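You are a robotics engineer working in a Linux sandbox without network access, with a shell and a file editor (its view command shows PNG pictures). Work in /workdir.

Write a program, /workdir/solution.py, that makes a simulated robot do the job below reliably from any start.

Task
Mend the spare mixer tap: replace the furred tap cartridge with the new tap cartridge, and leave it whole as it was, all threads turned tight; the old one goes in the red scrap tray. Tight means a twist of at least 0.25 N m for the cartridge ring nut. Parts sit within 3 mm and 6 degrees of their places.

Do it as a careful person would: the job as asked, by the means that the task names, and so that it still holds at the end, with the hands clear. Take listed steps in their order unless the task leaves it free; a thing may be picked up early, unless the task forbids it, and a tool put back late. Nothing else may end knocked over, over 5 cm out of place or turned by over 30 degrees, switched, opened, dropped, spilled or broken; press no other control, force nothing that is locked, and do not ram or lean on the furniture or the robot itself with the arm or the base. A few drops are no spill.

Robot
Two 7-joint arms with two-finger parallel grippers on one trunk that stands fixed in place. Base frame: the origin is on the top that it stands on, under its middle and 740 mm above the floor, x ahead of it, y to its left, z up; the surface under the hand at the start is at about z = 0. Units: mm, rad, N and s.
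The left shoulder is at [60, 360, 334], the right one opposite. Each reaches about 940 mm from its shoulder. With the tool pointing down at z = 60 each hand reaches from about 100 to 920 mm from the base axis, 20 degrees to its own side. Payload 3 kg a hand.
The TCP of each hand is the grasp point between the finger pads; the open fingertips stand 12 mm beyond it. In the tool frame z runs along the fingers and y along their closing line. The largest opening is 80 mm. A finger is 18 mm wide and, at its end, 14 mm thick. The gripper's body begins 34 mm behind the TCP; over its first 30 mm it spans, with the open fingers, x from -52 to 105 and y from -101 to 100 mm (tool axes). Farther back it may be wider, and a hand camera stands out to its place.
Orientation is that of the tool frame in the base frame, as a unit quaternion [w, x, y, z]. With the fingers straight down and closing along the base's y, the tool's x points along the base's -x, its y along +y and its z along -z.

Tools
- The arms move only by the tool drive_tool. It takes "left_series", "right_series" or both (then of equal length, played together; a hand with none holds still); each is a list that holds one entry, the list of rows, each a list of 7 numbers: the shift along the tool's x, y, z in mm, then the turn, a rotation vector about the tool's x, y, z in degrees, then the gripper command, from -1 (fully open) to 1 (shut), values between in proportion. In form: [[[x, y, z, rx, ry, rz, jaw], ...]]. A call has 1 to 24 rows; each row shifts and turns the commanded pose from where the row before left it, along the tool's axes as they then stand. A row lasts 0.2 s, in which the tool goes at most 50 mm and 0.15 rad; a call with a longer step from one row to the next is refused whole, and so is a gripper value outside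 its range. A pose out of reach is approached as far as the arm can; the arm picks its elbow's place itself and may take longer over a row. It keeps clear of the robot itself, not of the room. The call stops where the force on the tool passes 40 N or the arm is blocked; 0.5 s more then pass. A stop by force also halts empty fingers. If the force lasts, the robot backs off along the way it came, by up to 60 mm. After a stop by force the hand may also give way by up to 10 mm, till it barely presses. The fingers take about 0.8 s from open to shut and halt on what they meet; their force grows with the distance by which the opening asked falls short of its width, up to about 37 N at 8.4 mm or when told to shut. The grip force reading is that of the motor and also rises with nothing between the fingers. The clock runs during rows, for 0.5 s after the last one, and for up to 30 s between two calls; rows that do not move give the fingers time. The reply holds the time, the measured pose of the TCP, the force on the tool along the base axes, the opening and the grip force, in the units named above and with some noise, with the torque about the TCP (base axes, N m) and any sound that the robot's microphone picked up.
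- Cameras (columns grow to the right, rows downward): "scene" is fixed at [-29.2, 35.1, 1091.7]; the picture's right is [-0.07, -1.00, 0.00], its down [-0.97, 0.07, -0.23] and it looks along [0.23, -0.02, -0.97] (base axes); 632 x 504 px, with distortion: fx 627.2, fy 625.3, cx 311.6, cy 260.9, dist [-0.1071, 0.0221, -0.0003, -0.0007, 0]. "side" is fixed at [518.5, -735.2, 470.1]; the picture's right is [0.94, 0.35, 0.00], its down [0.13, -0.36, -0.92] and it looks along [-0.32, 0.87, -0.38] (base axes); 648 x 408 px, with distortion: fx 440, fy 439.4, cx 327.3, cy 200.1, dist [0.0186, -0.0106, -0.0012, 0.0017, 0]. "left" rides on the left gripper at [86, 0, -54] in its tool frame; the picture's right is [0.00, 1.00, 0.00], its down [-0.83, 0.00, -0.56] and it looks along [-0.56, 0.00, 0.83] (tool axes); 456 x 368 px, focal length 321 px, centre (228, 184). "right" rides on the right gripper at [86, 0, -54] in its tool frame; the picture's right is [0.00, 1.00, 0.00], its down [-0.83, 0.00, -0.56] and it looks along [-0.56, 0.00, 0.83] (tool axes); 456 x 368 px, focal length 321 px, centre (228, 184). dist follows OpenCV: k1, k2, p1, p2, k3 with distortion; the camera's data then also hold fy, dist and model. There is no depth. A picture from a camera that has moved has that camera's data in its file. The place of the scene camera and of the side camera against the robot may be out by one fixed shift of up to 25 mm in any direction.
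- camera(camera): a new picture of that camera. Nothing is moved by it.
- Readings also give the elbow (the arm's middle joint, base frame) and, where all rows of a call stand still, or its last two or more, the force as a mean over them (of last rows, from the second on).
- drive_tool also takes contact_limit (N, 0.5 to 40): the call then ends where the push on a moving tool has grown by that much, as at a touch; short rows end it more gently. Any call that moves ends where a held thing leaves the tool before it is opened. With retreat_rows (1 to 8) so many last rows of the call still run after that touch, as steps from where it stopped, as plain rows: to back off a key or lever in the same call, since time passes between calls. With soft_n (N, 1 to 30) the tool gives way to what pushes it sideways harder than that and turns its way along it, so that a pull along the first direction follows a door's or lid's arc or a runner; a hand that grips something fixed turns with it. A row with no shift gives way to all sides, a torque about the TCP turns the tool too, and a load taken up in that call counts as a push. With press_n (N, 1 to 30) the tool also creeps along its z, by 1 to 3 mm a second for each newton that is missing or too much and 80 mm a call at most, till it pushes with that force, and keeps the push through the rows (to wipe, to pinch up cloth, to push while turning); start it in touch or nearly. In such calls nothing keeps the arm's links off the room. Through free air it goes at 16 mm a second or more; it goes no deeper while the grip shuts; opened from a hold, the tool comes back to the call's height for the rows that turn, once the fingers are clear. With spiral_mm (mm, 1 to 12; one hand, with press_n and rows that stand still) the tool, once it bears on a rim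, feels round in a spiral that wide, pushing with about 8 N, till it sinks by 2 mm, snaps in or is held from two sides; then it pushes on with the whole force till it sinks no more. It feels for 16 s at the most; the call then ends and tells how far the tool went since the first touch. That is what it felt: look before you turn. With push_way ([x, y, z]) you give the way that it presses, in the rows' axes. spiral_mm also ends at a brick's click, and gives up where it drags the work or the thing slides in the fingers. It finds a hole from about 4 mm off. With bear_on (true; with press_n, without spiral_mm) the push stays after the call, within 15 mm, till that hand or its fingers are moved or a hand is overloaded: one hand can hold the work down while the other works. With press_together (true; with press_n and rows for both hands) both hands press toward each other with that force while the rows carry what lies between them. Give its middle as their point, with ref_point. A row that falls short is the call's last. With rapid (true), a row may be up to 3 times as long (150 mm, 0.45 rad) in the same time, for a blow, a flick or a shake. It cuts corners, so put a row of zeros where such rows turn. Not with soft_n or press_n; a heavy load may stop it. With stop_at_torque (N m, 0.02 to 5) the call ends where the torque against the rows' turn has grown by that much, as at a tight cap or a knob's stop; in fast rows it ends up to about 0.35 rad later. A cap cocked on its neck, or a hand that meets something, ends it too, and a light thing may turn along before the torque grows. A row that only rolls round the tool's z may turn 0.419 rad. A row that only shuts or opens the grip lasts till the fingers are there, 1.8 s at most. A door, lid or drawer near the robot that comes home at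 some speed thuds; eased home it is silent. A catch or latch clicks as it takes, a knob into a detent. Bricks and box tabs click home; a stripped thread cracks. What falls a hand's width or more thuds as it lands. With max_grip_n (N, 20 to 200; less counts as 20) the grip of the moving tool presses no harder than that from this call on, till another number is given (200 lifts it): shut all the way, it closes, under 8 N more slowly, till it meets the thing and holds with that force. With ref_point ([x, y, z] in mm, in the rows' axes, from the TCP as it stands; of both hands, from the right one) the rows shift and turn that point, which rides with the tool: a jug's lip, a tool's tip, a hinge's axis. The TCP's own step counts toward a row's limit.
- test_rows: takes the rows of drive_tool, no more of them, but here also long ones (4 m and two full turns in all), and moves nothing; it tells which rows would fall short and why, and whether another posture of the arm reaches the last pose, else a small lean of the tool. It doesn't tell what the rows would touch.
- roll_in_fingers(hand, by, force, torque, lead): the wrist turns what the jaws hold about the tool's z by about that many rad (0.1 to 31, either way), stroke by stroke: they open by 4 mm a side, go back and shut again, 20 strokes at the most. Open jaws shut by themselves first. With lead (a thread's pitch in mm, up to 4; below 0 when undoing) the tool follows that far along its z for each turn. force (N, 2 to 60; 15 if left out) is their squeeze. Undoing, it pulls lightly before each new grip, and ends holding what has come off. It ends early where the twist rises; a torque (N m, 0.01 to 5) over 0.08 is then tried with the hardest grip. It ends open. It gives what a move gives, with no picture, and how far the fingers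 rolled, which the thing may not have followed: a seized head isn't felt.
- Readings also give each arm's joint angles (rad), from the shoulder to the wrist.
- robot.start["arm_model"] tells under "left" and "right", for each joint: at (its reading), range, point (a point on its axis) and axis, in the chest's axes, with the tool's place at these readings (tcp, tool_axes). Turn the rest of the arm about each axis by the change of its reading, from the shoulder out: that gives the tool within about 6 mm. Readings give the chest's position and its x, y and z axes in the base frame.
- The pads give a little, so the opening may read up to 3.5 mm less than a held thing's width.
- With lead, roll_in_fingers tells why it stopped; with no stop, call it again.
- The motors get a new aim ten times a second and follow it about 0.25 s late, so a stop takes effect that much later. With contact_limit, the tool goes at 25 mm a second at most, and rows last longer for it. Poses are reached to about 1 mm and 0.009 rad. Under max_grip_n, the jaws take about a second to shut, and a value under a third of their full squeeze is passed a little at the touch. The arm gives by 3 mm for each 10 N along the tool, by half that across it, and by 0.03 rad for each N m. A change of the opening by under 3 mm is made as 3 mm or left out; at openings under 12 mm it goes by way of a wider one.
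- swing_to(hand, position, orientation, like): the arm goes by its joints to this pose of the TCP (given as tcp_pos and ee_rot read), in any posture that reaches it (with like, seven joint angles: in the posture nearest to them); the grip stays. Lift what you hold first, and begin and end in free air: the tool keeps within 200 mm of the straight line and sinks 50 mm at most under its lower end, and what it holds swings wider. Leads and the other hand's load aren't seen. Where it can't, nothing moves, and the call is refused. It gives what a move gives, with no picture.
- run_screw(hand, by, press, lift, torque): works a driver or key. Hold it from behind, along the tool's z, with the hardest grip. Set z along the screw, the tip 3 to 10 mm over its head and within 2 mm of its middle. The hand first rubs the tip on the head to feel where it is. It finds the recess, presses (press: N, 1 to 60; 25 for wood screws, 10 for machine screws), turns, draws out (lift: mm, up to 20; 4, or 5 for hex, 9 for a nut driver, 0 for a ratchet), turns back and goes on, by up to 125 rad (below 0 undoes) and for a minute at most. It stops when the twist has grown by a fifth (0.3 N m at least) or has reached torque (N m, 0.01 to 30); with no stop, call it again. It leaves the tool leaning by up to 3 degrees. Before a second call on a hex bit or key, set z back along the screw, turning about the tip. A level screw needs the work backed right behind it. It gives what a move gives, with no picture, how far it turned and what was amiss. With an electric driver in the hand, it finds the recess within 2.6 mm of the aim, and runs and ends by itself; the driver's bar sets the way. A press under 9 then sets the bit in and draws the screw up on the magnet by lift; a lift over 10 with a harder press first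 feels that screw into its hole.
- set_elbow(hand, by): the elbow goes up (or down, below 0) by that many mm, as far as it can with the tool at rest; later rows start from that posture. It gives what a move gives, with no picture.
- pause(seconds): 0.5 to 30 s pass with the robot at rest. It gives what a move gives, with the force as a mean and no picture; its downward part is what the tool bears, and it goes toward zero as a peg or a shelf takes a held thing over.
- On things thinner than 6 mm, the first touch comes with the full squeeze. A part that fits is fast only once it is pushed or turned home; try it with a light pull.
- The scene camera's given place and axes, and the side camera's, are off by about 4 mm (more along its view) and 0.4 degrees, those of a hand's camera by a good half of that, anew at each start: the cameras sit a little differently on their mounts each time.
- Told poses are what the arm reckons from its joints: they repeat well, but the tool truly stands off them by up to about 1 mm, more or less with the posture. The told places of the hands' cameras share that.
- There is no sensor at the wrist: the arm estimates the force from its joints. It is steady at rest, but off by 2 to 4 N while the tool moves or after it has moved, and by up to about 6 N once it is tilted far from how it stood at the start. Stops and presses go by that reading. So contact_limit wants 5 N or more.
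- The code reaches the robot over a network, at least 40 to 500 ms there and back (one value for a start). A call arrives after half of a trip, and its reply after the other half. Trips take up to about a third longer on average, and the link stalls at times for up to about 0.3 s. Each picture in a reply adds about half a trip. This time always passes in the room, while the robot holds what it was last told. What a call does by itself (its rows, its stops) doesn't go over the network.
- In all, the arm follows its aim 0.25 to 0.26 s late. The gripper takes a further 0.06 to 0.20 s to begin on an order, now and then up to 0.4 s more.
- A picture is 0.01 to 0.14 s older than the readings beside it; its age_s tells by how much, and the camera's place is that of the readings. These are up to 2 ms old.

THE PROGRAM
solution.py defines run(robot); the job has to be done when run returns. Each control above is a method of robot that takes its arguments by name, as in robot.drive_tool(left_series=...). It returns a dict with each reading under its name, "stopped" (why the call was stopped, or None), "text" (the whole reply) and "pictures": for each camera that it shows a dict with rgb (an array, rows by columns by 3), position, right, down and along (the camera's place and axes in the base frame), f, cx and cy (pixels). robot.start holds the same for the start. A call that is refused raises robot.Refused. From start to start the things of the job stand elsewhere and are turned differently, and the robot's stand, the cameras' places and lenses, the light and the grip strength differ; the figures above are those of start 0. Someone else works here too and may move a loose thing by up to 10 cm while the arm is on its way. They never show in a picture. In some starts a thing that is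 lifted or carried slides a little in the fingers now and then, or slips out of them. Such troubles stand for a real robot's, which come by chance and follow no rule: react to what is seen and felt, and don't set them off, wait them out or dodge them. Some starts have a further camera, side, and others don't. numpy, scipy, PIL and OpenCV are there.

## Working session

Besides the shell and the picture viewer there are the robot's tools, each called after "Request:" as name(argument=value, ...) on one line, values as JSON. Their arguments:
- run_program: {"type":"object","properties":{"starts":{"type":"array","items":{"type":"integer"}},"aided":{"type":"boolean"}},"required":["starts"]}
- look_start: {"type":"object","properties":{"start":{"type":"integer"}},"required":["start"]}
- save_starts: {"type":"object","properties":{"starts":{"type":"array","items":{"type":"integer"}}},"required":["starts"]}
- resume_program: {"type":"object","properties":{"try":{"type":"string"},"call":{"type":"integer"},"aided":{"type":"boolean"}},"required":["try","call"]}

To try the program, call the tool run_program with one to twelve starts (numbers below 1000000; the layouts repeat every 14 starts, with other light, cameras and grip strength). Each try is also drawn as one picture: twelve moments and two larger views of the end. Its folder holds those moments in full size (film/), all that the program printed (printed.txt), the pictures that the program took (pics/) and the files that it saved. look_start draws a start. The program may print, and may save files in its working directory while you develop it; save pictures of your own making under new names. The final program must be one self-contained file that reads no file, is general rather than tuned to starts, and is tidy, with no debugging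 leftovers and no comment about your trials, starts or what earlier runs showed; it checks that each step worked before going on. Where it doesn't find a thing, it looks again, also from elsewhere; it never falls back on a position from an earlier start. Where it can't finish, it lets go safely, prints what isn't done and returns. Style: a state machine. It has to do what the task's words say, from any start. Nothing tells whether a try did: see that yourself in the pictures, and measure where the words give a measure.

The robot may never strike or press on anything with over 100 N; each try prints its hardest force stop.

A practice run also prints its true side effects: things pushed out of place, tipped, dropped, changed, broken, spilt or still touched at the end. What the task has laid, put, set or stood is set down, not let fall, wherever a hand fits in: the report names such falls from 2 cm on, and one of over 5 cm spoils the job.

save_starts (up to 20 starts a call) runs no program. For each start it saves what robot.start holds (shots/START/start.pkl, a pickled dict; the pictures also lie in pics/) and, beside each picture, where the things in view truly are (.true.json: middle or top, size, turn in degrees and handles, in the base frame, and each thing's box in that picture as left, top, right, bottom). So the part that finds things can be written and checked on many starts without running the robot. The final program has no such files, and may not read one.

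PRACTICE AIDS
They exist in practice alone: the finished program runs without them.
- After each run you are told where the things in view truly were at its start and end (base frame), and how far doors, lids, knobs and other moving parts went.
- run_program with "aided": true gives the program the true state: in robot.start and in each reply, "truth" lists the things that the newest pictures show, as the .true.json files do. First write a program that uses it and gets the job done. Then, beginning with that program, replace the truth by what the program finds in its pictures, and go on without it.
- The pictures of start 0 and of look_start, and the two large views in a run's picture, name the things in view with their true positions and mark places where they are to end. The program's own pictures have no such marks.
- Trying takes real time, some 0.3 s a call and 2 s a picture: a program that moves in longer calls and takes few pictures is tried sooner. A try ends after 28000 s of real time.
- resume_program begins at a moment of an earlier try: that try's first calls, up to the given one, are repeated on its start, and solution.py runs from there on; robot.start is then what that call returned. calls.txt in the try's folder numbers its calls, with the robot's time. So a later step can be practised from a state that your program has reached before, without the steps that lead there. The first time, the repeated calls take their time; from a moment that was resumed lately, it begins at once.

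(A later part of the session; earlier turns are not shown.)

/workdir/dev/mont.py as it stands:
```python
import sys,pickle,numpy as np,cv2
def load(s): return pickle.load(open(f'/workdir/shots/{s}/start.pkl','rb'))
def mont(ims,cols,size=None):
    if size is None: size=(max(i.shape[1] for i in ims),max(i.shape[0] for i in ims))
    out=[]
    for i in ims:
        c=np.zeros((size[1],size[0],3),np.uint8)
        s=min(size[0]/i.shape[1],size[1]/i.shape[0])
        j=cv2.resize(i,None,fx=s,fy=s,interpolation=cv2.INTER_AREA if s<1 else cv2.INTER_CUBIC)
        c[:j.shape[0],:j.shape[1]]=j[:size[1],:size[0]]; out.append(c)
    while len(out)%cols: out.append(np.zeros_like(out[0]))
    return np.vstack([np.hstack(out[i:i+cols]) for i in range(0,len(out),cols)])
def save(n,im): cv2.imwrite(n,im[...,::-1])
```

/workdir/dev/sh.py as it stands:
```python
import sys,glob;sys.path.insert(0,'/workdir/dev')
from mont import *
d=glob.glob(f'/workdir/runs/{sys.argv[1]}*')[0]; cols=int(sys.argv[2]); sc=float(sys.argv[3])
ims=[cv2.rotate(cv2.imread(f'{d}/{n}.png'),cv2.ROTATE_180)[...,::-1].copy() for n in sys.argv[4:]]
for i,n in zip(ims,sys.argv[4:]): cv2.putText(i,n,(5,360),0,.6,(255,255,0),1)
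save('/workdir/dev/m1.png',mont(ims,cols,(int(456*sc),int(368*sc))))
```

View /workdir/dev/m1.png

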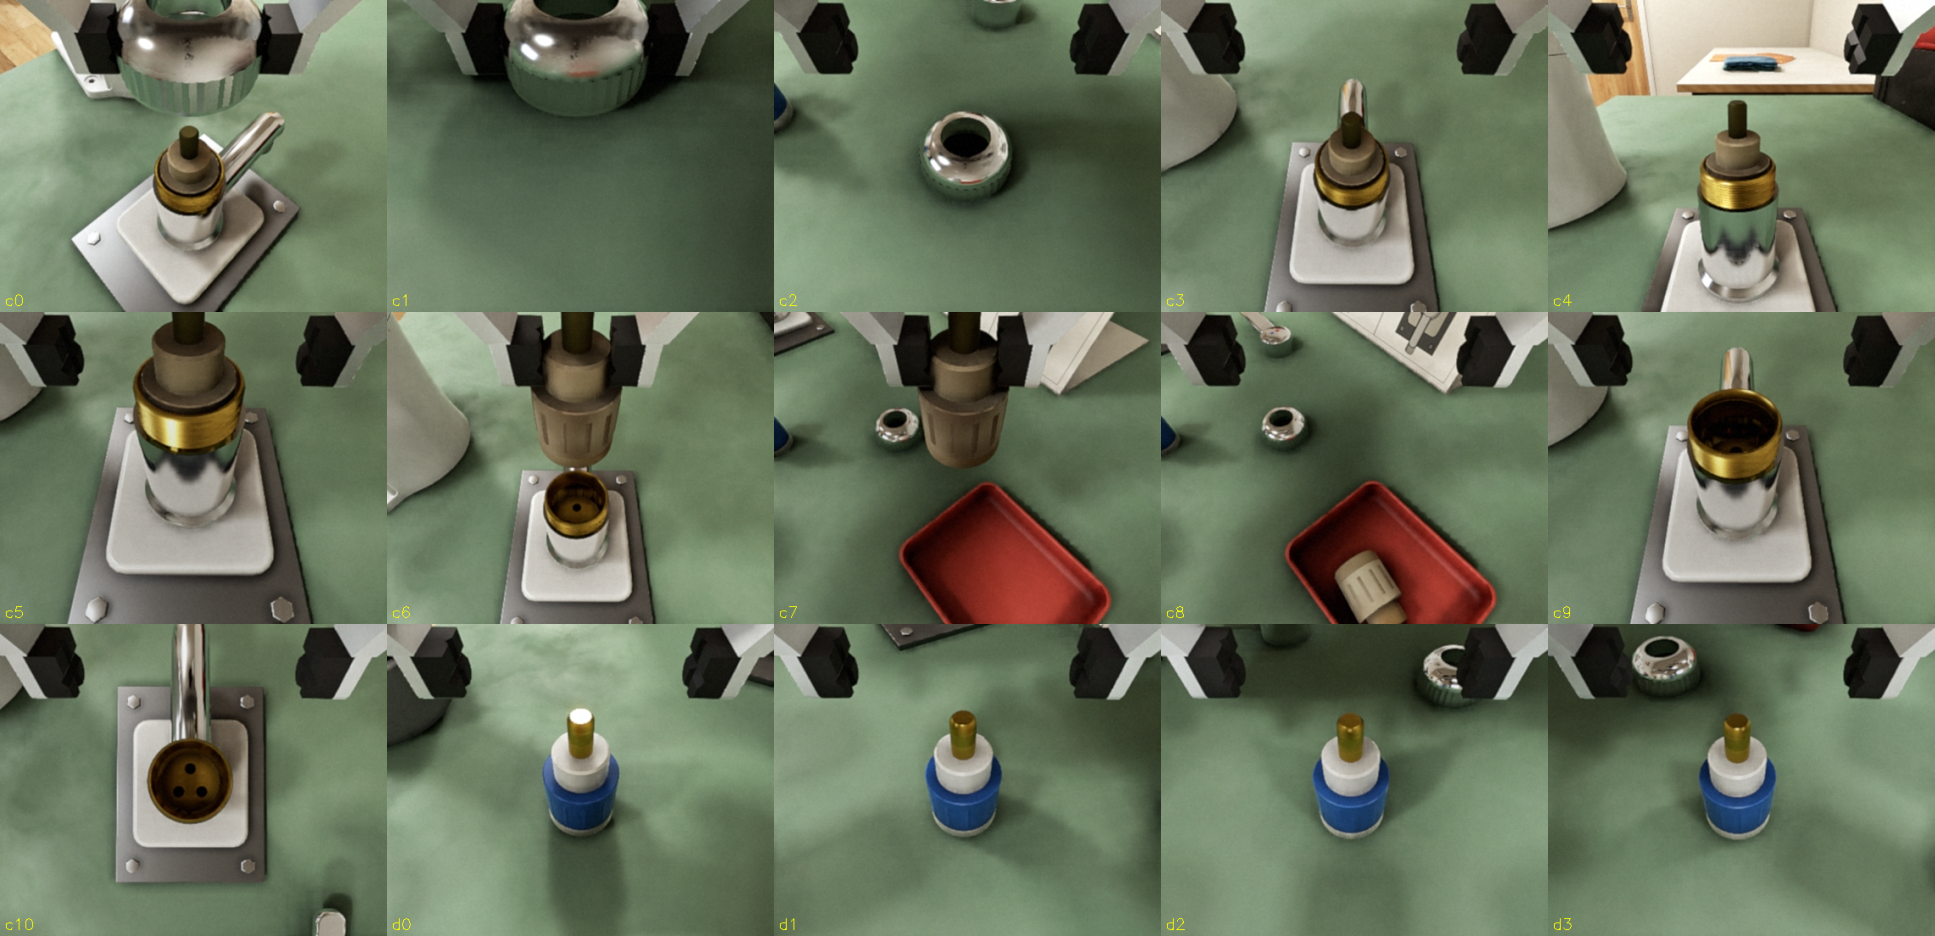

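```bash
cd /workdir; grep -o 'right hand out of reach.*' runs/005_start0/printed.txt | cut -c1-300; tail -22 runs/005_start0/calls.txt | tr '\n' ';'
cat > dev/lib1.py <<'E'
import numpy as np, cv2, pickle
from scipy.spatial.transform import Rotation as Rot
np.set_printoptions(precision=2,suppress=True,linewidth=200)
def q2R(q): return Rot.from_quat([q[1],q[2],q[3],q[0]]).as_matrix()
def R2q(R):
    x,y,z,w=Rot.from_matrix(R).as_quat(); return [float(w),float(x),float(y),float(z)]
def Rz(d): return Rot.from_euler('z',d,degrees=True).as_matrix()
DOWN=np.diag([-1.,1.,-1.])
def down(yaw,pitch=0):
    return Rz(yaw)@Rot.from_euler('y',-pitch,degrees=True).as_matrix()@DOWN
def tr(r):
    print('     T',' | '.join(f"{t['name'][:9]} {t['centre']} {t['yaw']} {t['tilt']}" for t in r.get('truth',[]) if any(k in t['name'] for k in('cartridge','lever','nut'))))
class Bot:
    def __init__(s,robot):
        s.r=robot; s.last=robot.start; s.jaw={h:(-1. if robot.start[h+'_opening']>70 else 1.) for h in('left','right')}
        s.cmd={h:s.pose(h) for h in ('left','right')}
    def upd(s,h,r,tag=''):
        s.last=r; p,R=s.pose(h); pc,Rc=s.cmd[h]
        ex=[l for l in r['text'].split('\n') if not l.startswith(('chest','left_','right_','t:','right joints','left joints','stopped'))]
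        F=r.get(h+'_mean force',r[h+'_wrist_force'])
        print(f"{tag:14s} t{r['t']} p{p} e{p-pc} r{np.degrees(Rot.from_matrix(R@Rc.T).as_rotvec())} F{F} M{r[h+'_ft_torque']} o{r[h+'_opening']} g{r[h+'_gripper_force']}",(r['stopped'] or '')[:90],ex or '')
        return r
    def pose(s,h): return np.array(s.last[h+'_tcp_pos'],float),q2R(s.last[h+'_ee_rot'])
    def rows(s,h,p,R,step=45,rstep=0.14):
        p0,R0=s.cmd[h]; p=np.array(p,float)
        rv=Rot.from_matrix(R0.T@R).as_rotvec()
        if np.linalg.norm(rv[:2])<1e-6 and np.linalg.norm(p-p0)<1e-6: rstep=0.4
        n=int(max(1,np.ceil(np.linalg.norm(p-p0)/step),np.ceil(np.linalg.norm(rv)/rstep)))
        out=[]
        for i in range(n):
            Ri=R0@Rot.from_rotvec(rv*i/n).as_matrix()
            out.append([*map(float,Ri.T@(p-p0)/n),*map(float,np.degrees(rv/n)),s.jaw[h]])
        return out
    def drive(s,h,rows,tag='',**kw):
        for i in range(0,len(rows),24):
            r=s.r.drive_tool(**{h+'_series':[rows[i:i+24]]},**kw)
            p,R=s.cmd[h]; p0=p
            for w in rows[i:i+24]:
                p=p+R@np.array(w[:3]); R=R@Rot.from_rotvec(np.radians(w[3:6])).as_matrix()
            s.last=r
            if r['stopped'] or 'press_n' in kw:
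                m,Rm=s.pose(h); d=p-p0
                if np.linalg.norm(d)>1 and 'press_n' not in kw: p=p0+d*((m-p0)@d)/(d@d)
                else: p=m;R=Rm
                if 'stop_at_torque' in kw: R=Rm
            s.cmd[h]=(p,R); s.upd(h,r,tag)
            if r['stopped']: break
        return r
    def move(s,h,p,R=None,step=45,still=0,**kw):
        if R is None: R=s.cmd[h][1]
        return s.drive(h,s.rows(h,p,R,step)+[[0,0,0,0,0,0,s.jaw[h]]]*still,'move',**kw)
    def swing(s,h,p,R,**kw):
        r=s.r.swing_to(hand=h,position=list(map(float,p)),orientation=R2q(R),**kw); s.cmd[h]=(np.array(p,float),R); return s.upd(h,r,'swing')
    def grip(s,h,j,**kw):
        s.jaw[h]=j
        return s.drive(h,[[0,0,0,0,0,0,j]]*3,'grip',**kw)
    def pic(s,c,name):
        r=s.r.camera(camera=c); p=r['pictures'][c]
        pickle.dump({'pic':p,'truth':r.get('truth'),'rd':{k:v for k,v in s.last.items() if k not in('pictures','truth')}},open(name+'.pkl','wb'))
        cv2.imwrite(name+'.png',p['rgb'][...,::-1]); tr(r); return r
    def view(s,h,target,dist,yaw,pitch=0):
        R=down(yaw,pitch); al=R@np.array([-.5634,0,.8262])
        p=np.array(target)-dist*al-R@np.array([86,0,-54.])
        return p,R
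E
cat dev/lib1.py > solution.py; cat >> solution.py <<'E'
def run(robot):
    b=Bot(robot); h='right'
    b.move(h,[200,-5,200])
    b.swing(h,[171,-5,200],down(80))
    b.move(h,[171,-5,90]); b.pic(h,'e0')
    b.move(h,[171,-5,50],step=10,still=3); b.pic(h,'e1')
    b.grip(h,1.); b.pic(h,'e2')
    b.move(h,[171,-5,200]); b.pic(h,'e3')
    b.move(h,[260,100,350],down(80))
    b.move(h,[260,150,350],down(80,80))
    b.swing('left',[300,400,420],down(-90,40))
    b.move('left',*b.view('left',[266,185,345],170,-90,50)); b.pic('left','e4')
    b.swing('left',[400,460,420],down(0))
    b.move(h,[260,150,350],down(80))
    b.move(h,[260,240,170],down(90)); b.pic(h,'e5')
    b.move(h,[260,240,150],step=5,still=3); b.pic(h,'e6')
    for z in range(146,104,-4): 
        r=b.move(h,[260,240,z],step=2,still=3)
        if r['stopped'] or r['right_mean force'][2]>28: break
    b.pic(h,'e7')
E
```

```text
right hand out of reach, approached as far as the arm can: row 11 (row 11: joint 2, 4 at its end (1 is at the shoulder); short by 5.0 mm and 0.0 rad) ; right joints allow a turn about the tool's z of: [3.142, -2.443]
right hand out of reach, approached as far as the arm can: row 1 (row 1: joint 2, 4 at its end (1 is at the shoulder); short by 30.0 mm and 0.017 rad) ; right joints allow a turn about the tool's z of: [3.142, -2.443]
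right hand out of reach, approached as far as the arm can: row 3 (row 3: joint 2, 4 at its end (1 is at the shoulder); short by 4.0 mm and 0.0 rad) ; right joints allow a turn about the tool's z of: [3.142, -2.443]
right hand out of reach, approached as far as the arm can: row 3 (row 3: joint 2, 4 at its end (1 is at the shoulder); short by 4.0 mm and 0.0 rad) ; right joints allow a turn about the tool's z of: [3.142, -2.443]
right hand out of reach, approached as far as the arm can: row 3 (row 3: joint 2, 4 at its end (1 is at the shoulder); short by 4.0 mm and 0.0 rad) ; right joints allow a turn about the tool's z of: [3.142, -2.443]
right hand out of reach, approached as far as the arm can: row 1 (row 1: joint 2, 4 at its end (1 is at the shoulder); short by 42.0 mm and 0.0 rad) ; right joints allow a turn about the tool's z of: [3.142, -2.443]
right hand out of reach, approached as far as the arm can: row 4 (row 4: the arm would meet the robot's body; short by 9.0 mm and 0.017 rad) ; right joints allow a turn about the tool's z of: [0.0, -3.316]
77 190.5 s drive_tool;78 191.8 s drive_tool;79 193.2 s drive_tool;80 193.5 s camera;81 195.6 s drive_tool;82 196.5 s drive_tool;83 196.8 s camera;84 198.5 s drive_tool;85 202.6 s drive_tool;86 202.9 s camera;87 206.4 s drive_tool;88 206.7 s camera;89 208.6 s drive_tool;90 210.5 s drive_tool;91 211.9 s drive_tool;92 212.1 s camera;93 214.6 s drive_tool;94 214.9 s camera;95 219.4 s drive_tool;96 219.8 s camera;97 222.7 s drive_tool;98 222.9 s camera;
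```

Request:
resume_program(try="005_start0", call=98, aided=true)

```text
start 0: the program ran to its end; ended at 282 s after 33 calls; force stops 0; side effects: mixer cartridge is still touched; mixer worn was dropped, not set down; picture: runs/006_start0/film.png
truly, at the start (base frame, mm): new tap cartridge middle [171.0, -5.0, 34.0], turned -99.0 degrees; cartridge ring nut middle [260.0, 240.0, 96.0], turned 180.0 degrees; mixer lever middle [260.0, 274.0, 129.0], turned 180.0 degrees; scrap dish top [255.0, -260.0, 4.0], turned -90.0 degrees; leaflet middle [572.0, 45.0, 133.0], turned -94.0 degrees; hobby tool box lid middle [684.0, 590.0, 167.0], turned to -0.0 degrees (shut 0.0, open 105.0)
truly, at the end (base frame, mm): new tap cartridge middle [261.0, 241.0, 95.0], turned -84.0 degrees; cartridge ring nut middle [281.0, -80.0, 13.0], turned 135.0 degrees; mixer lever middle [361.0, 94.0, 16.0], turned 180.0 degrees; furred tap cartridge middle [261.0, -220.0, 38.0], turned 149.0 degrees; scrap dish top [255.0, -260.0, 4.0], turned -90.0 degrees; leaflet middle [572.0, 45.0, 133.0], turned -94.0 degrees; hobby tool box lid middle [684.0, 590.0, 167.0], turned to -0.0 degrees (shut 0.0, open 105.0)
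truly, parts that move: hobby tool box lid turns from 0 (shut) to 105 (open) degrees: -0 at the start, -0 to -0 on the way, -0 at the end
[ 0.   0.1 -0.7] r[0.23 0.   0.23] F[0.5, -1.1, -1.5] M[0.14, 0.01, 0.02] o79.9 g0.1  
move           t257.0 p[260.3 149.8 349.6] e[ 0.3 -0.2 -0.4] r[ 0.07 -0.09  0.18] F[1.1, 0.0, -0.3] M[-0.16, 0.19, 0.04] o22.5 g36.8  
move           t258.7 p[259.6 240.2 169.9] e[-0.4  0.2 -0.1] r[-0.08 -0.24  0.16] F[0.4, 0.5, 0.9] M[0.04, 0.02, -0.09] o22.5 g36.7  
     T new tap c [260.0, 240.0, 153.0] -85.0 1 | cartridge [281.0, -80.0, 13.0] 135.0 0 | mixer lev [361.0, 94.0, 16.0] 180.0 0 | furred ta [261.0, -220.0, 38.0] 149.0 0
move           t261.5 p[260.2 240.2 150.1] e[0.2 0.2 0.1] r[-0.08 -0.24  0.16] F[0.62, 0.75, 1.09] M[0.08, 0.04, -0.02] o22.5 g36.9  
     T new tap c [261.0, 240.0, 134.0] -85.0 1 | cartridge [281.0, -80.0, 13.0] 135.0 0 | mixer lev [361.0, 94.0, 16.0] 180.0 0 | furred ta [261.0, -220.0, 38.0] 149.0 0
move           t263.9 p[260.3 240.3 146. ] e[0.3 0.3 0. ] r[-0.08 -0.24  0.16] F[0.75, 0.1, 1.06] M[0.19, 0.07, 0.04] o22.5 g37.3  
move           t265.7 p[259.3 240.5 142.4] e[-0.7  0.5  0.4] r[-0.08 -0.24  0.16] F[1.9, 0.63, 1.11] M[0.17, 0.15, 0.08] o22.5 g36.8  
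move           t267.7 p[259.3 240.3 138.4] e[-0.7  0.3  0.4] r[-0.08 -0.24  0.16] F[1.19, 0.73, 1.29] M[0.04, 0.09, 0.01] o22.5 g37.4  
move           t269.4 p[259.6 240.3 134.2] e[-0.4  0.3  0.2] r[-0.08 -0.24  0.16] F[0.72, 0.28, -0.01] M[0.15, -0.02, 0.06] o22.5 g37.2  
move           t271.2 p[259.4 240.5 129.9] e[-0.6  0.5 -0.1] r[-0.08 -0.24  0.16] F[0.43, -0.04, -0.38] M[0.03, -0.02, -0.07] o22.5 g36.8  
move           t272.9 p[259.6 240.2 126.4] e[-0.4  0.2  0.4] r[-0.08 -0.24  0.16] F[0.06, 0.77, -0.38] M[0.0, -0.02, -0.17] o22.5 g36.9  
move           t274.7 p[259.2 240.3 122.1] e[-0.8  0.3  0.1] r[-0.08 -0.24  0.16] F[0.8, 0.3, -0.43] M[0.01, 0.13, -0.1] o22.5 g37.1  
move           t276.5 p[259.7 240.5 117.9] e[-0.3  0.5 -0.1] r[-0.08 -0.24  0.16] F[0.98, 0.0, 0.02] M[-0.02, 0.12, -0.02] o22.5 g36.5  
move           t278.3 p[259.6 240.4 114.2] e[-0.4  0.4  0.2] r[-0.08 -0.24  0.16] F[0.71, -0.37, 0.11] M[-0.03, 0.13, -0.03] o22.5 g37.2  
move           t280.1 p[260.1 240.5 111.8] e[0.1 0.5 1.8] r[ 0.08 -0.24  0.08] F[0.84, -0.16, 3.71] M[-0.08, 0.22, -0.18] o22.5 g37.3  
move           t281.8 p[260.3 240.7 111.7] e[0.3 0.7 5.7] r[ 0.24 -0.24  0.08] F[0.22, -2.57, 10.96] M[0.0, 0.24, -0.18] o22.5 g37.2  
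     T new tap c [261.0, 241.0, 95.0] -84.0 1 | cartridge [281.0, -80.0, 13.0] 135.0 0 | mixer lev [361.0, 94.0, 16.0] 180.0 0 | furred ta [261.0, -220.0, 38.0] 149.0 0
```

```bash
cd /workdir; head -18 runs/006_start0/printed.txt | cut -c1-200; python3 dev/sh.py 006 4 1 e0 e1 e2 e3 e4 e5 e6 e7
```

```text
move           t224.5 p[182.2 -12.8 105.3] e[-17.8  -7.8 -94.7] r[-0.4   0.23  0.1 ] F[0.6, 0.5, -0.1] M[-0.2, -0.02, -0.12] o79.9 g0.0  ['right hand out of reach, approached as far as the arm can: ro
swing          t227.6 p[170.7  -5.6 200. ] e[-0.3 -0.6  0. ] r[ 0.16 -0.01 -0.14] F[1.5, 0.5, 0.3] M[-0.22, 0.42, -0.01] o79.9 g0.1  
move           t229.4 p[172.   -5.1  89.5] e[ 1.  -0.1 -0.5] r[-0.16  0.01  0.1 ] F[0.7, 1.1, 0.2] M[-0.04, 0.15, -0.08] o79.9 g0.1  
     T new tap c [171.0, -5.0, 34.0] -99.0 0 | cartridge [281.0, -80.0, 13.0] 135.0 0 | mixer lev [361.0, 94.0, 16.0] 180.0 0 | furred ta [261.0, -220.0, 38.0] 149.0 0
move           t232.3 p[171.1  -5.3  50.1] e[ 0.1 -0.3  0.1] r[-0.16  0.01  0.1 ] F[1.32, 0.41, 1.75] M[0.18, 0.08, -0.07] o79.9 g0.0  
     T new tap c [171.0, -5.0, 34.0] -99.0 0 | cartridge [281.0, -80.0, 13.0] 135.0 0 | mixer lev [361.0, 94.0, 16.0] 180.0 0 | furred ta [261.0, -220.0, 38.0] 149.0 0
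grip           t234.7 p[171.1  -5.3  50.1] e[ 0.1 -0.3  0.1] r[-0.16  0.01  0.1 ] F[1.19, 0.3, 1.99] M[0.17, 0.07, -0.07] o22.8 g37.1  
     T new tap c [172.0, -5.0, 34.0] -99.0 0 | cartridge [281.0, -80.0, 13.0] 135.0 0 | mixer lev [361.0, 94.0, 16.0] 180.0 0 | furred ta [261.0, -220.0, 38.0] 149.0 0
move           t237.9 p[170.2  -4.6 199.7] e[-0.8  0.4 -0.3] r[-0.16  0.01  0.1 ] F[0.7, 0.8, -0.2] M[-0.03, 0.22, 0.0] o22.8 g37.2  
     T new tap c [171.0, -4.0, 184.0] -99.0 0 | cartridge [281.0, -80.0, 13.0] 135.0 0 | mixer lev [361.0, 94.0, 16.0] 180.0 0 | furred ta [261.0, -220.0, 38.0] 149.0 0
move           t240.8 p[261.   99.2 349.8] e[ 1.  -0.8 -0.2] r[0.  0.  0.1] F[0.3, 1.4, -0.1] M[-0.15, -0.12, -0.26] o22.8 g36.7  
move           t246.3 p[260.7 149.4 349.6] e[ 0.7 -0.6 -0.4] r[-0.09 -0.1   0.16] F[-0.5, -0.5, -0.1] M[-0.17, 0.13, 0.06] o22.8 g36.8  
swing          t248.8 p[300.2 399.3 419.8] e[ 0.2 -0.7 -0.2] r[ 0.16 -0.15  0.06] F[0.3, 2.1, 1.1] M[-0.37, 0.04, 0.07] o79.9 g0.0  
move           t250.6 p[265.8 257.9 392.6] e[-0.2   0.39 -0.48] r[ 0.42  0.22 -0.1 ] F[0.3, 1.0, -0.3] M[-0.32, 0.11, -0.12] o79.9 g0.0  
     T new tap c [264.0, 165.0, 348.0] -92.0 80 | cartridge [281.0, -80.0, 13.0] 135.0 0 | mixer lev [361.0, 94.0, 16.0] 180.0 0 | furred ta [261.0, -220.0, 38.0] 149.0 0
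swing          t253.3 p[400.  460.1 419.3] e[ 0.   0.1 -0.7] r[0.23 0.   0.23] F[0.5, -1.1, -1.5] M[0.14, 0.01, 0.02] o79.9 g0.1  
move           t257.0 p[260.3 149.8 349.6] e[ 0.3 -0.2 -0.4] r[ 0.07 -0.09  0.18] F[1.1, 0.0, -0.3] M[-0.16, 0.19, 0.04] o22.5 g36.8  
move           t258.7 p[259.6 240.2 169.9] e[-0.4  0.2 -0.1] r[-0.08 -0.24  0.16] F[0.4, 0.5, 0.9] M[0.04, 0.02, -0.09] o22.5 g36.7  
```

View /workdir/dev/m1.png

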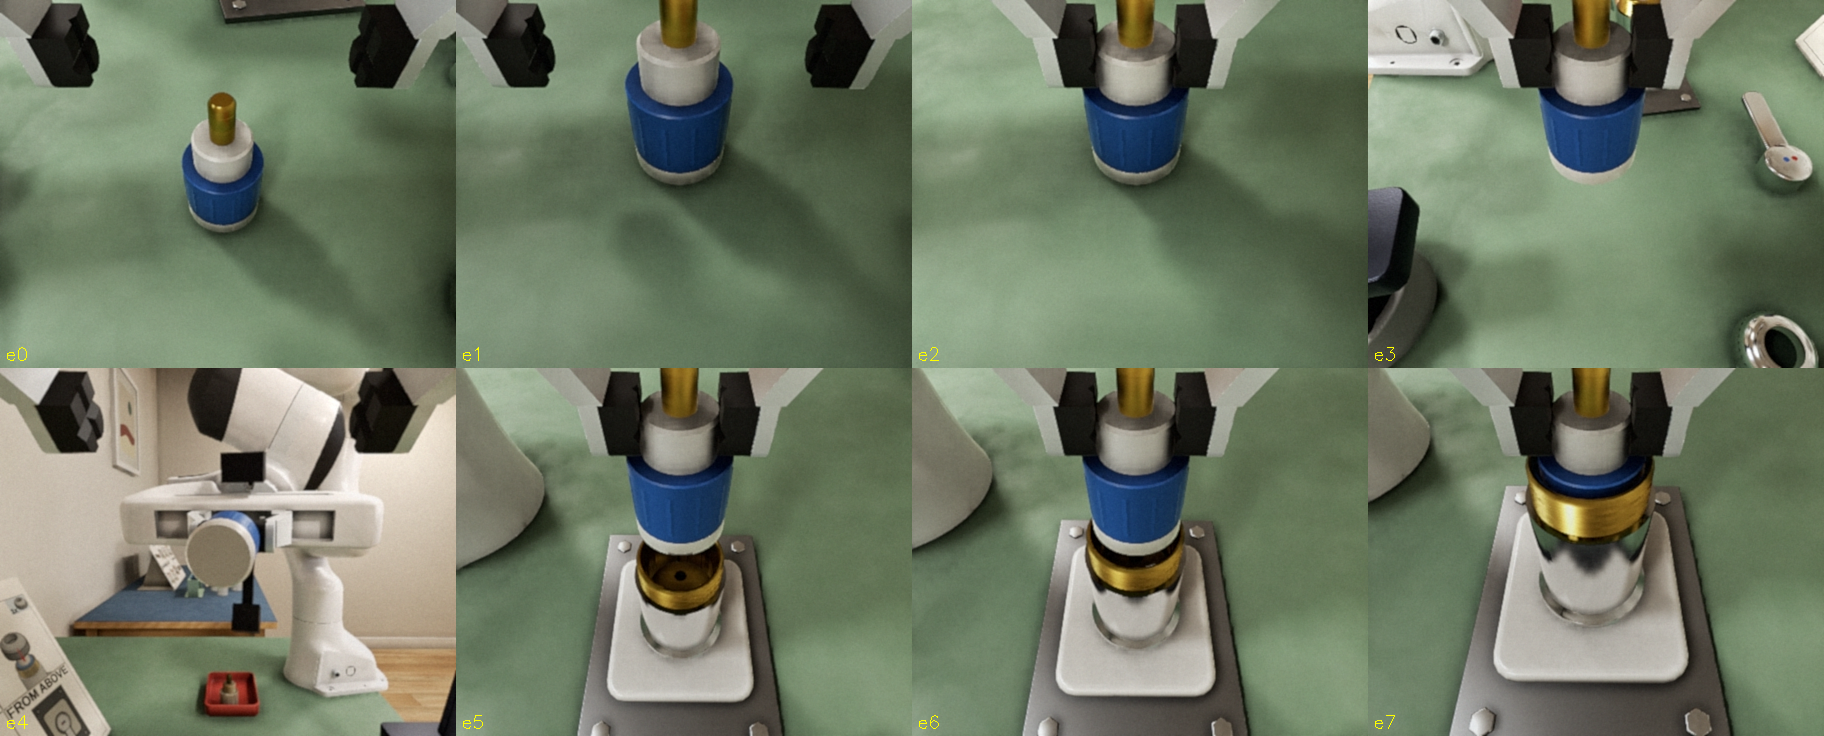

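```bash
cd /workdir; tail -2 runs/006_start0/calls.txt; cat dev/lib1.py > solution.py; cat >> solution.py <<'E'
def run(robot):
    b=Bot(robot); h='right'; b.cmd[h]=(np.array([260,240,106.]),down(90))
    b.move(h,[260,240,102],step=2,still=3); b.pic(h,'f0')
    for z in (111,114,117,120): b.move(h,[260,240,z],step=2,still=3)
    b.pic(h,'f0')
    b.move(h,[260,240,104],step=2,still=3)
    b.move(h,[260,240,111],step=2,still=3)
    b.grip(h,-1.); b.move(h,[260,240,180]); b.pic(h,'f1')
    b.move(h,[281,-80,180],down(90)); b.move(h,[281,-80,50]); b.move(h,[281,-80,14],step=8,still=3); b.grip(h,1.); b.pic(h,'f2')
    b.move(h,[281,-80,180]); b.move(h,[260,240,180],down(135)); b.move(h,[260,240,150],still=3); b.pic(h,'f3')
    b.move(h,[260,240,116],step=5,still=3)
    for z in range(112,94,-2): 
        r=b.move(h,[260,240,z],step=2,still=3)
        if r['stopped'] or r['right_mean force'][2]>7: break
    b.pic(h,'f4')
    for i in range(16):
        r=b.drive(h,[[0,0,1.5/32,0,0,11.25,1]]*8+[[0,0,0,0,0,0,1]]*2,'turn',stop_at_torque=0.35)
        b.pic(h,'f5')
        if r['stopped']: break
        p,R=b.pose(h)
        b.move(h,[260,240,p[2]])
        b.grip(h,-1.)
        b.move(h,b.cmd[h][0],down(135))
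        b.grip(h,1.)
        b.move(h,[260,240,p[2]-2])
E
```

```text
130 281.8 s drive_tool
131 282.1 s camera
```

Request:
resume_program(try="006_start0", call=131, aided=true)

```text
start 0: the program ran to its end; ended at 365 s after 49 calls; force stops 6, the hardest at 56 N; side effects: mixer worn was dropped, not set down; picture: runs/007_start0/film.png
truly, at the start (base frame, mm): new tap cartridge middle [171.0, -5.0, 34.0], turned -99.0 degrees; cartridge ring nut middle [260.0, 240.0, 96.0], turned 180.0 degrees; mixer lever middle [260.0, 274.0, 129.0], turned 180.0 degrees; scrap dish top [255.0, -260.0, 4.0], turned -90.0 degrees; leaflet middle [572.0, 45.0, 133.0], turned -94.0 degrees; hobby tool box lid middle [684.0, 590.0, 167.0], turned to -0.0 degrees (shut 0.0, open 105.0)
truly, at the end (base frame, mm): new tap cartridge middle [247.0, 97.0, 17.0], turned -36.0 degrees; cartridge ring nut middle [281.0, -80.0, 13.0], turned 135.0 degrees; mixer lever middle [361.0, 94.0, 16.0], turned 180.0 degrees; furred tap cartridge middle [261.0, -220.0, 38.0], turned 149.0 degrees; scrap dish top [255.0, -260.0, 4.0], turned -90.0 degrees; leaflet middle [572.0, 45.0, 133.0], turned -94.0 degrees; hobby tool box lid middle [684.0, 590.0, 167.0], turned to -0.0 degrees (shut 0.0, open 105.0)
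truly, parts that move: hobby tool box lid turns from 0 (shut) to 105 (open) degrees: -0 at the start, -0 to -0 on the way, -0 at the end
7 g0.0 stopped in row 4 (right hand): the force on the tool passed its limit at 53 N (the reading ['stops so far: 2, the hardest at 53 N']
grip           t349.6 p[237.5 195.6  95.7] e[-0.8 -0.1 -0.6] r[-0.35  0.08  0.41] F[1.61, -0.27, 0.38] M[-0.01, 0.16, -0.12] o0.0 g26.6  ['stops so far: 2, the hardest at 53 N']
move           t350.8 p[243.1 206.3  95.9] e[-0.31  0.17  0.21] r[-0.35  0.08  0.41] F[-1.1, -4.9, 3.3] M[0.26, 0.12, -0.05] o0.0 g0.1 stopped in row 2 (right hand): the force on the tool passed its limit at 56 N (the reading ['stops so far: 3, the hardest at 56 N']
turn           t353.5 p[243.8 206.9  94.9] e[ 0.39  0.77 -0.41] r[-0.72  0.21  0.28] F[0.83, 0.35, 0.46] M[-0.05, 0.0, -0.07] o0.0 g0.1  ['stops so far: 3, the hardest at 56 N']
     T new tap c [247.0, 97.0, 17.0] -36.0 90 | cartridge [281.0, -80.0, 13.0] 135.0 0 | mixer lev [361.0, 94.0, 16.0] 180.0 0 | furred ta [261.0, -220.0, 38.0] 149.0 0
move           t355.1 p[244.1 208.1  95.2] e[-0.22  0.11 -0.09] r[-0.99  0.38  0.5 ] F[1.0, -2.3, 1.3] M[-0.04, 0.09, 0.09] o0.0 g0.0 stopped in row 1 (right hand): the force on the tool passed its limit at 53 N (the reading ['stops so far: 4, the hardest at 56 N']
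grip           t357.0 p[243.6 209.3  95. ] e[-0.72  1.31 -0.29] r[-1.27  0.55  0.5 ] F[1.08, -1.82, 1.65] M[-0.06, 0.15, -0.12] o79.9 g0.0  ['stops so far: 4, the hardest at 56 N']
move           t360.6 p[256.8 201.8  95.1] e[12.48 -6.19 -0.19] r[-1.49 -0.   -1.92] F[20.3, -22.1, 5.8] M[0.32, -0.2, -1.3] o79.9 g0.1  ['stops so far: 4, the hardest at 56 N']
grip           t361.9 p[264.2 208.5  95.2] e[0. 0. 0.] r[0. 0. 0.] F[25.16, -11.81, 1.31] M[0.13, 0.0, -0.18] o63.6 g0.7 stopped in row 1 (right hand): the force on the tool passed its limit at 56 N (the reading ['stops so far: 5, the hardest at 56 N']
move           t363.0 p[270.8 227.7  93.1] e[ 9.01  1.14 -0.78] r[-0.31  0.13 -0.62] F[1.9, 1.1, 1.0] M[-0.03, -0.03, -0.17] o38.6 g37.1 stopped in row 1 (right hand): the force on the tool passed its limit at 53 N (the reading ['stops so far: 6, the hardest at 56 N']
turn           t364.2 p[273.3 222.2  92.6] e[0. 0. 0.] r[0. 0. 0.] F[4.0, -11.4, 2.8] M[-0.05, -0.06, -0.03] o30.9 g36.6 stopped in row 2 (right hand): the torque grew by the amount asked; the commanded pose is  ['stops so far: 6, the hardest at 56 N']
     T new tap c [247.0, 97.0, 17.0] -36.0 90 | cartridge [281.0, -80.0, 13.0] 135.0 0 | mixer lev [361.0, 94.0, 16.0] 180.0 0 | furred ta [261.0, -220.0, 38.0] 149.0 0
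```

```bash
cd /workdir; head -28 runs/007_start0/printed.txt | cut -c1-260
```

```text
move           t282.8 p[231.2 206.5  60.5] e[-28.8 -33.5 -41.5] r[ 0.65 -0.49 -0.16] F[0.93, -4.75, 15.07] M[0.36, -0.37, -0.14] o0.0 g28.6  
     T new tap c [247.0, 97.0, 17.0] -36.0 90 | cartridge [281.0, -80.0, 13.0] 135.0 0 | mixer lev [361.0, 94.0, 16.0] 180.0 0 | furred ta [261.0, -220.0, 38.0] 149.0 0
move           t285.5 p[230.2 205.6  63.2] e[-29.8 -34.4 -47.8] r[-0.16  0.32  0.08] F[0.63, 0.44, 1.0] M[-0.02, 0.01, -0.13] o0.0 g28.8  
move           t287.3 p[229.9 205.5  65.8] e[-30.1 -34.5 -48.2] r[-0.16  0.32  0.08] F[0.56, 0.87, 1.17] M[-0.15, 0.09, -0.3] o0.0 g28.5  
move           t289.1 p[229.8 205.6  68.6] e[-30.2 -34.4 -48.4] r[-0.16  0.32  0.08] F[0.72, 0.23, 1.12] M[-0.07, 0.11, -0.19] o0.0 g29.3  
move           t290.9 p[230.3 205.8  72. ] e[-29.7 -34.2 -48. ] r[-0.16  0.32  0.08] F[0.73, 0.09, 0.65] M[-0.02, -0.08, -0.18] o0.0 g28.8  
     T new tap c [247.0, 97.0, 17.0] -36.0 90 | cartridge [281.0, -80.0, 13.0] 135.0 0 | mixer lev [361.0, 94.0, 16.0] 180.0 0 | furred ta [261.0, -220.0, 38.0] 149.0 0
move           t293.5 p[230.8 205.5  61.3] e[-29.2 -34.5   0. ] r[-0.16  0.32  0.08] F[1.3, 0.4, 1.4] M[-0.03, 0.07, 0.02] o0.0 g29.2 stopped in row 8 (right hand): the force on the tool passed its limit at 40 N (the reading ['stops so far: 1, the hardest at 4
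move           t299.0 p[230.9 205.4 109.1] e[-29.1  -34.6    0.09] r[-0.16  0.32  0.08] F[0.8, -0.8, 0.2] M[0.08, 0.19, -0.12] o0.0 g28.4  ['stops so far: 1, the hardest at 40 N']
move           t300.6 p[230.8 205.5 111.2] e[-29.2 -34.5   0.2] r[-0.16  0.32  0.08] F[0.63, -0.13, 0.95] M[0.01, 0.08, -0.1] o0.0 g28.3  ['stops so far: 1, the hardest at 40 N']
grip           t302.7 p[230.9 205.4 111.1] e[-29.1 -34.6   0.1] r[-0.16  0.32  0.08] F[0.59, -0.16, 0.92] M[0.01, 0.07, -0.1] o79.9 g0.1  ['stops so far: 1, the hardest at 40 N']
move           t303.9 p[231.3 206.  180. ] e[-28.7 -34.    0. ] r[-0.16  0.32  0.08] F[1.3, 0.4, 0.8] M[0.01, 0.11, -0.16] o79.9 g0.0  ['stops so far: 1, the hardest at 40 N']
     T new tap c [247.0, 97.0, 17.0] -36.0 90 | cartridge [281.0, -80.0, 13.0] 135.0 0 | mixer lev [361.0, 94.0, 16.0] 180.0 0 | furred ta [261.0, -220.0, 38.0] 149.0 0
move           t306.6 p[ 252.8 -114.2  180.9] e[-28.2 -34.2   0.9] r[0.   0.16 0.08] F[0.8, -1.3, 0.5] M[0.03, 0.23, -0.2] o79.9 g0.3  ['stops so far: 1, the hardest at 40 N']
move           t308.6 p[ 251.6 -114.2   51.6] e[-29.4 -34.2   1.6] r[-0.24  0.24  0.16] F[1.5, -0.1, 0.4] M[0.05, -0.01, 0.06] o79.9 g0.1  ['stops so far: 1, the hardest at 40 N']
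move           t311.0 p[ 252.1 -114.5   15.3] e[-28.9 -34.5   1.3] r[-0.16  0.32  0.16] F[0.34, -0.23, 0.85] M[-0.09, 0.08, -0.09] o79.9 g0.0  ['stops so far: 1, the hardest at 40 N']
grip           t313.2 p[ 252.1 -114.5   15.2] e[-28.9 -34.5   1.2] r[-0.16  0.32  0.16] F[0.32, -0.27, 0.84] M[-0.09, 0.07, -0.09] o0.0 g28.8  ['stops so far: 1, the hardest at 40 N']
     T new tap c [247.0, 97.0, 17.0] -36.0 90 | cartridge [281.0, -80.0, 13.0] 135.0 0 | mixer lev [361.0, 94.0, 16.0] 180.0 0 | furred ta [261.0, -220.0, 38.0] 149.0 0
move           t316.9 p[ 253.9 -113.7  181.2] e[-27.1 -33.7   1.2] r[-0.32  0.32  0.16] F[1.6, -0.1, 1.3] M[0.13, 0.0, -0.12] o0.0 g28.8  ['stops so far: 1, the hardest at 40 N']
move           t319.3 p[232.1 206.  179.1] e[-27.9 -34.   -0.9] r[-0.47  0.07  0.23] F[0.3, -0.2, 1.6] M[0.1, -0.08, 0.02] o0.0 g28.7  ['stops so far: 1, the hardest at 40 N']
move           t320.9 p[232.  205.9 150. ] e[-28.  -34.1   0. ] r[-0.23  0.34  0.08] F[1.59, 0.04, 0.19] M[-0.03, 0.22, -0.08] o0.0 g28.8  ['stops so far: 1, the hardest at 40 N']
     T new tap c [247.0, 97.0, 17.0] -36.0 90 | cartridge [281.0, -80.0, 13.0] 135.0 0 | mixer lev [361.0, 94.0, 16.0] 180.0 0 | furred ta [261.0, -220.0, 38.0] 149.0 0
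move           t324.8 p[230.8 205.9 115.8] e[-29.2 -34.1  -0.2] r[-0.23  0.34  0.08] F[1.11, 0.31, 0.58] M[0.01, 0.04, -0.08] o0.0 g28.2  ['stops so far: 1, the hardest at 40 N']
move           t326.6 p[230.8 205.8 112. ] e[-29.2 -34.2   0. ] r[-0.23  0.34  0.08] F[0.62, -0.44, 0.19] M[-0.01, 0.01, 0.0] o0.0 g28.9  ['stops so far: 1, the hardest at 40 N']
move           t328.1 p[231.1 205.9 110.3] e[-28.9 -34.1   0.3] r[-0.23  0.34  0.08] F[0.87, 0.38, 0.78] M[-0.04, 0.07, 0.0] o0.0 g28.6  ['stops so far: 1, the hardest at 40 N']
move           t329.7 p[231.  205.9 108.2] e[-29.  -34.1   0.2] r[-0.23  0.34  0.08] F[0.14, 0.54, 0.84] M[-0.16, 0.05, 0.09] o0.0 g28.8  ['stops so far: 1, the hardest at 40 N']
move           t331.2 p[230.9 205.9 106.2] e[-29.1 -34.1   0.2] r[-0.23  0.34  0.08] F[0.4, 0.28, 1.27] M[-0.11, 0.08, 0.03] o0.0 g29.1  ['stops so far: 1, the hardest at 40 N']
move           t332.8 p[231.  205.8 104. ] e[-29.  -34.2   0. ] r[-0.23  0.34  0.08] F[0.48, 0.54, 0.44] M[0.0, 0.03, -0.03] o0.0 g28.9  ['stops so far: 1, the hardest at 40 N']
```

```bash
cd /workdir; sed -n '98,133p' runs/007_start0/calls.txt | tr '\n' ';'; echo; sed -n '98,133p' runs/006_start0/calls.txt | tr '\n' ';'; ls runs/007_start0 runs/007_start0/film; ls runs/007_start0/pics | tail -12
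```

```text
98 222.7 s camera;99 224.5 s drive_tool;100 227.6 s swing_to;101 229.4 s drive_tool;102 229.8 s camera;103 232.3 s drive_tool;104 232.5 s camera;105 234.7 s drive_tool;106 234.9 s camera;107 237.9 s drive_tool;108 238.1 s camera;109 239.6 s drive_tool;110 245.9 s drive_tool;111 248.3 s swing_to;112 250.1 s drive_tool;113 250.4 s camera;114 252.9 s swing_to;115 255.8 s drive_tool;116 257.6 s drive_tool;117 257.9 s camera;118 260.4 s drive_tool;119 260.6 s camera;120 262.8 s drive_tool;121 264.5 s drive_tool;122 266.5 s drive_tool;123 268.3 s drive_tool;124 270.0 s drive_tool;125 271.8 s drive_tool;126 273.5 s drive_tool;127 275.3 s drive_tool;128 277.1 s drive_tool;129 278.9 s drive_tool;130 280.7 s drive_tool;131 280.9 s camera;132 282.8 s drive_tool;133 283.1 s camera;
98 222.7 s camera;99 224.5 s drive_tool;100 227.6 s swing_to;101 229.4 s drive_tool;102 229.8 s camera;103 232.3 s drive_tool;104 232.5 s camera;105 234.7 s drive_tool;106 234.9 s camera;107 237.9 s drive_tool;108 238.1 s camera;109 240.8 s drive_tool;110 246.3 s drive_tool;111 248.8 s swing_to;112 250.6 s drive_tool;113 250.8 s camera;114 253.3 s swing_to;115 257.0 s drive_tool;116 258.7 s drive_tool;117 259.0 s camera;118 261.5 s drive_tool;119 261.8 s camera;120 263.9 s drive_tool;121 265.7 s drive_tool;122 267.7 s drive_tool;123 269.4 s drive_tool;124 271.2 s drive_tool;125 272.9 s drive_tool;126 274.7 s drive_tool;127 276.5 s drive_tool;128 278.3 s drive_tool;129 280.1 s drive_tool;130 281.8 s drive_tool;131 282.1 s camera;runs/007_start0:
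calls.txt
f0.pkl
f0.png
f1.pkl
f1.png
f2.pkl
f2.png
f3.pkl
f3.png
f4.pkl
f4.png
f5.pkl
f5.png
film
film.png
pics
printed.txt
solution.py

runs/007_start0/film:
00_222s.png
01_235s.png
02_248s.png
03_263s.png
04_277s.png
05_293s.png
06_293s.png
07_311s.png
08_328s.png
09_346s.png
10_364s.png
11_365s.png
179_right.json
179_right.png
183_right.json
183_right.png
195_right.json
195_right.png
197_right.json
197_right.png
205_right.json
205_right.png
213_right.json
213_right.png
```

View /workdir/runs/007_start0/film.png

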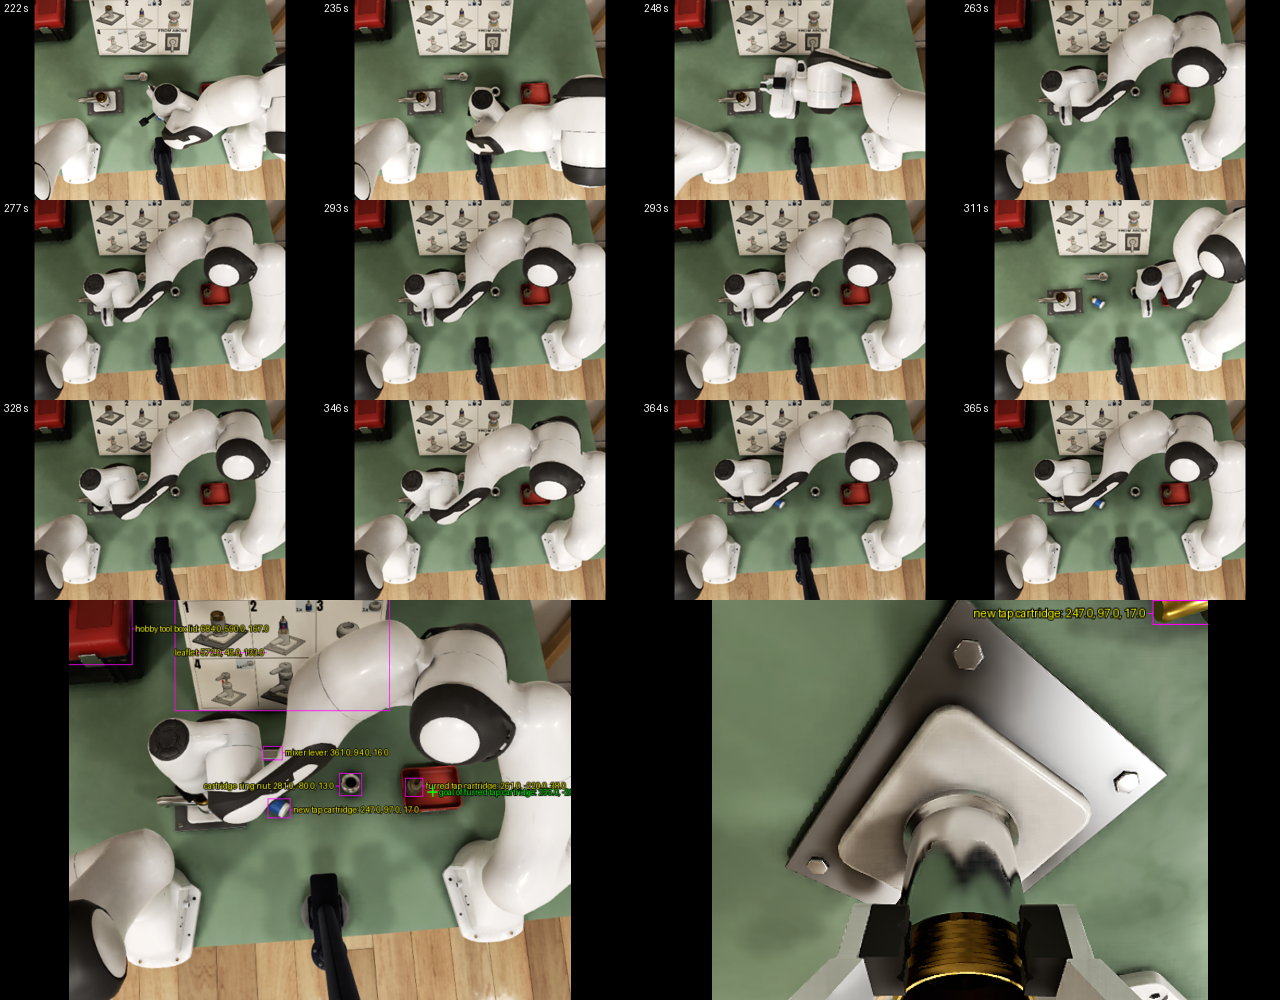

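```bash
cd /workdir; cat dev/lib1.py > solution.py; cat >> solution.py <<'E'
def run(robot):
    b=Bot(robot); h='right'
    assert robot.start['right_opening']>45
    b.move(h,[260,240,180],step=10)
    b.swing(h,[260,240,182],down(135))
    b.move(h,[260,240,150],still=3); b.pic(h,'f3')
    b.move(h,[260,240,116],step=5,still=3)
    for z in range(112,90,-2): 
        r=b.move(h,[260,240,z],step=2,still=3)
        if r['stopped'] or r['right_mean force'][2]>7: break
    b.pic(h,'f4')
    for i in range(18):
        r=b.drive(h,[[0,0,1.5/32,0,0,11.25,1]]*8+[[0,0,0,0,0,0,1]]*2,'turn',stop_at_torque=0.35)
        if i<2 or i>9: b.pic(h,'f5')
        if r['stopped']: break
        p,R=b.pose(h)
        b.move(h,[260,240,p[2]])
        b.grip(h,-1.)
        b.move(h,b.cmd[h][0],down(135))
        b.grip(h,1.)
        if i<1: b.move(h,[260,240,p[2]-2])
    b.drive(h,[[0,0,0,0,0,0,1]]*4,'hold')
    for i in range(5): b.drive(h,[[0,0,0,0,0,1,1]]+[[0,0,0,0,0,0,1]]*4,'more')
    b.pic(h,'f6')
    b.grip(h,-1.); b.move(h,[260,240,180]); b.swing(h,[360,60,180],down(90))
    b.move(h,[360,60,50]); b.move(h,[360,60,14.5],step=8,still=3); b.grip(h,1.); b.pic(h,'f7')
    b.move(h,[360,60,170]); b.move(h,[260,240,170]); b.move(h,[260,240,150],step=5,still=3); b.pic(h,'f8')
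    for z in range(146,112,-2): 
        r=b.move(h,[260,240,z],step=2,still=3)
        if r['stopped'] or r['right_mean force'][2]>28: break
    b.pic(h,'f9')
    for z in (126,128,130,132): b.move(h,[260,240,z],step=2,still=3)
    b.pic(h,'f9')
E
```

```text
(no output)
```

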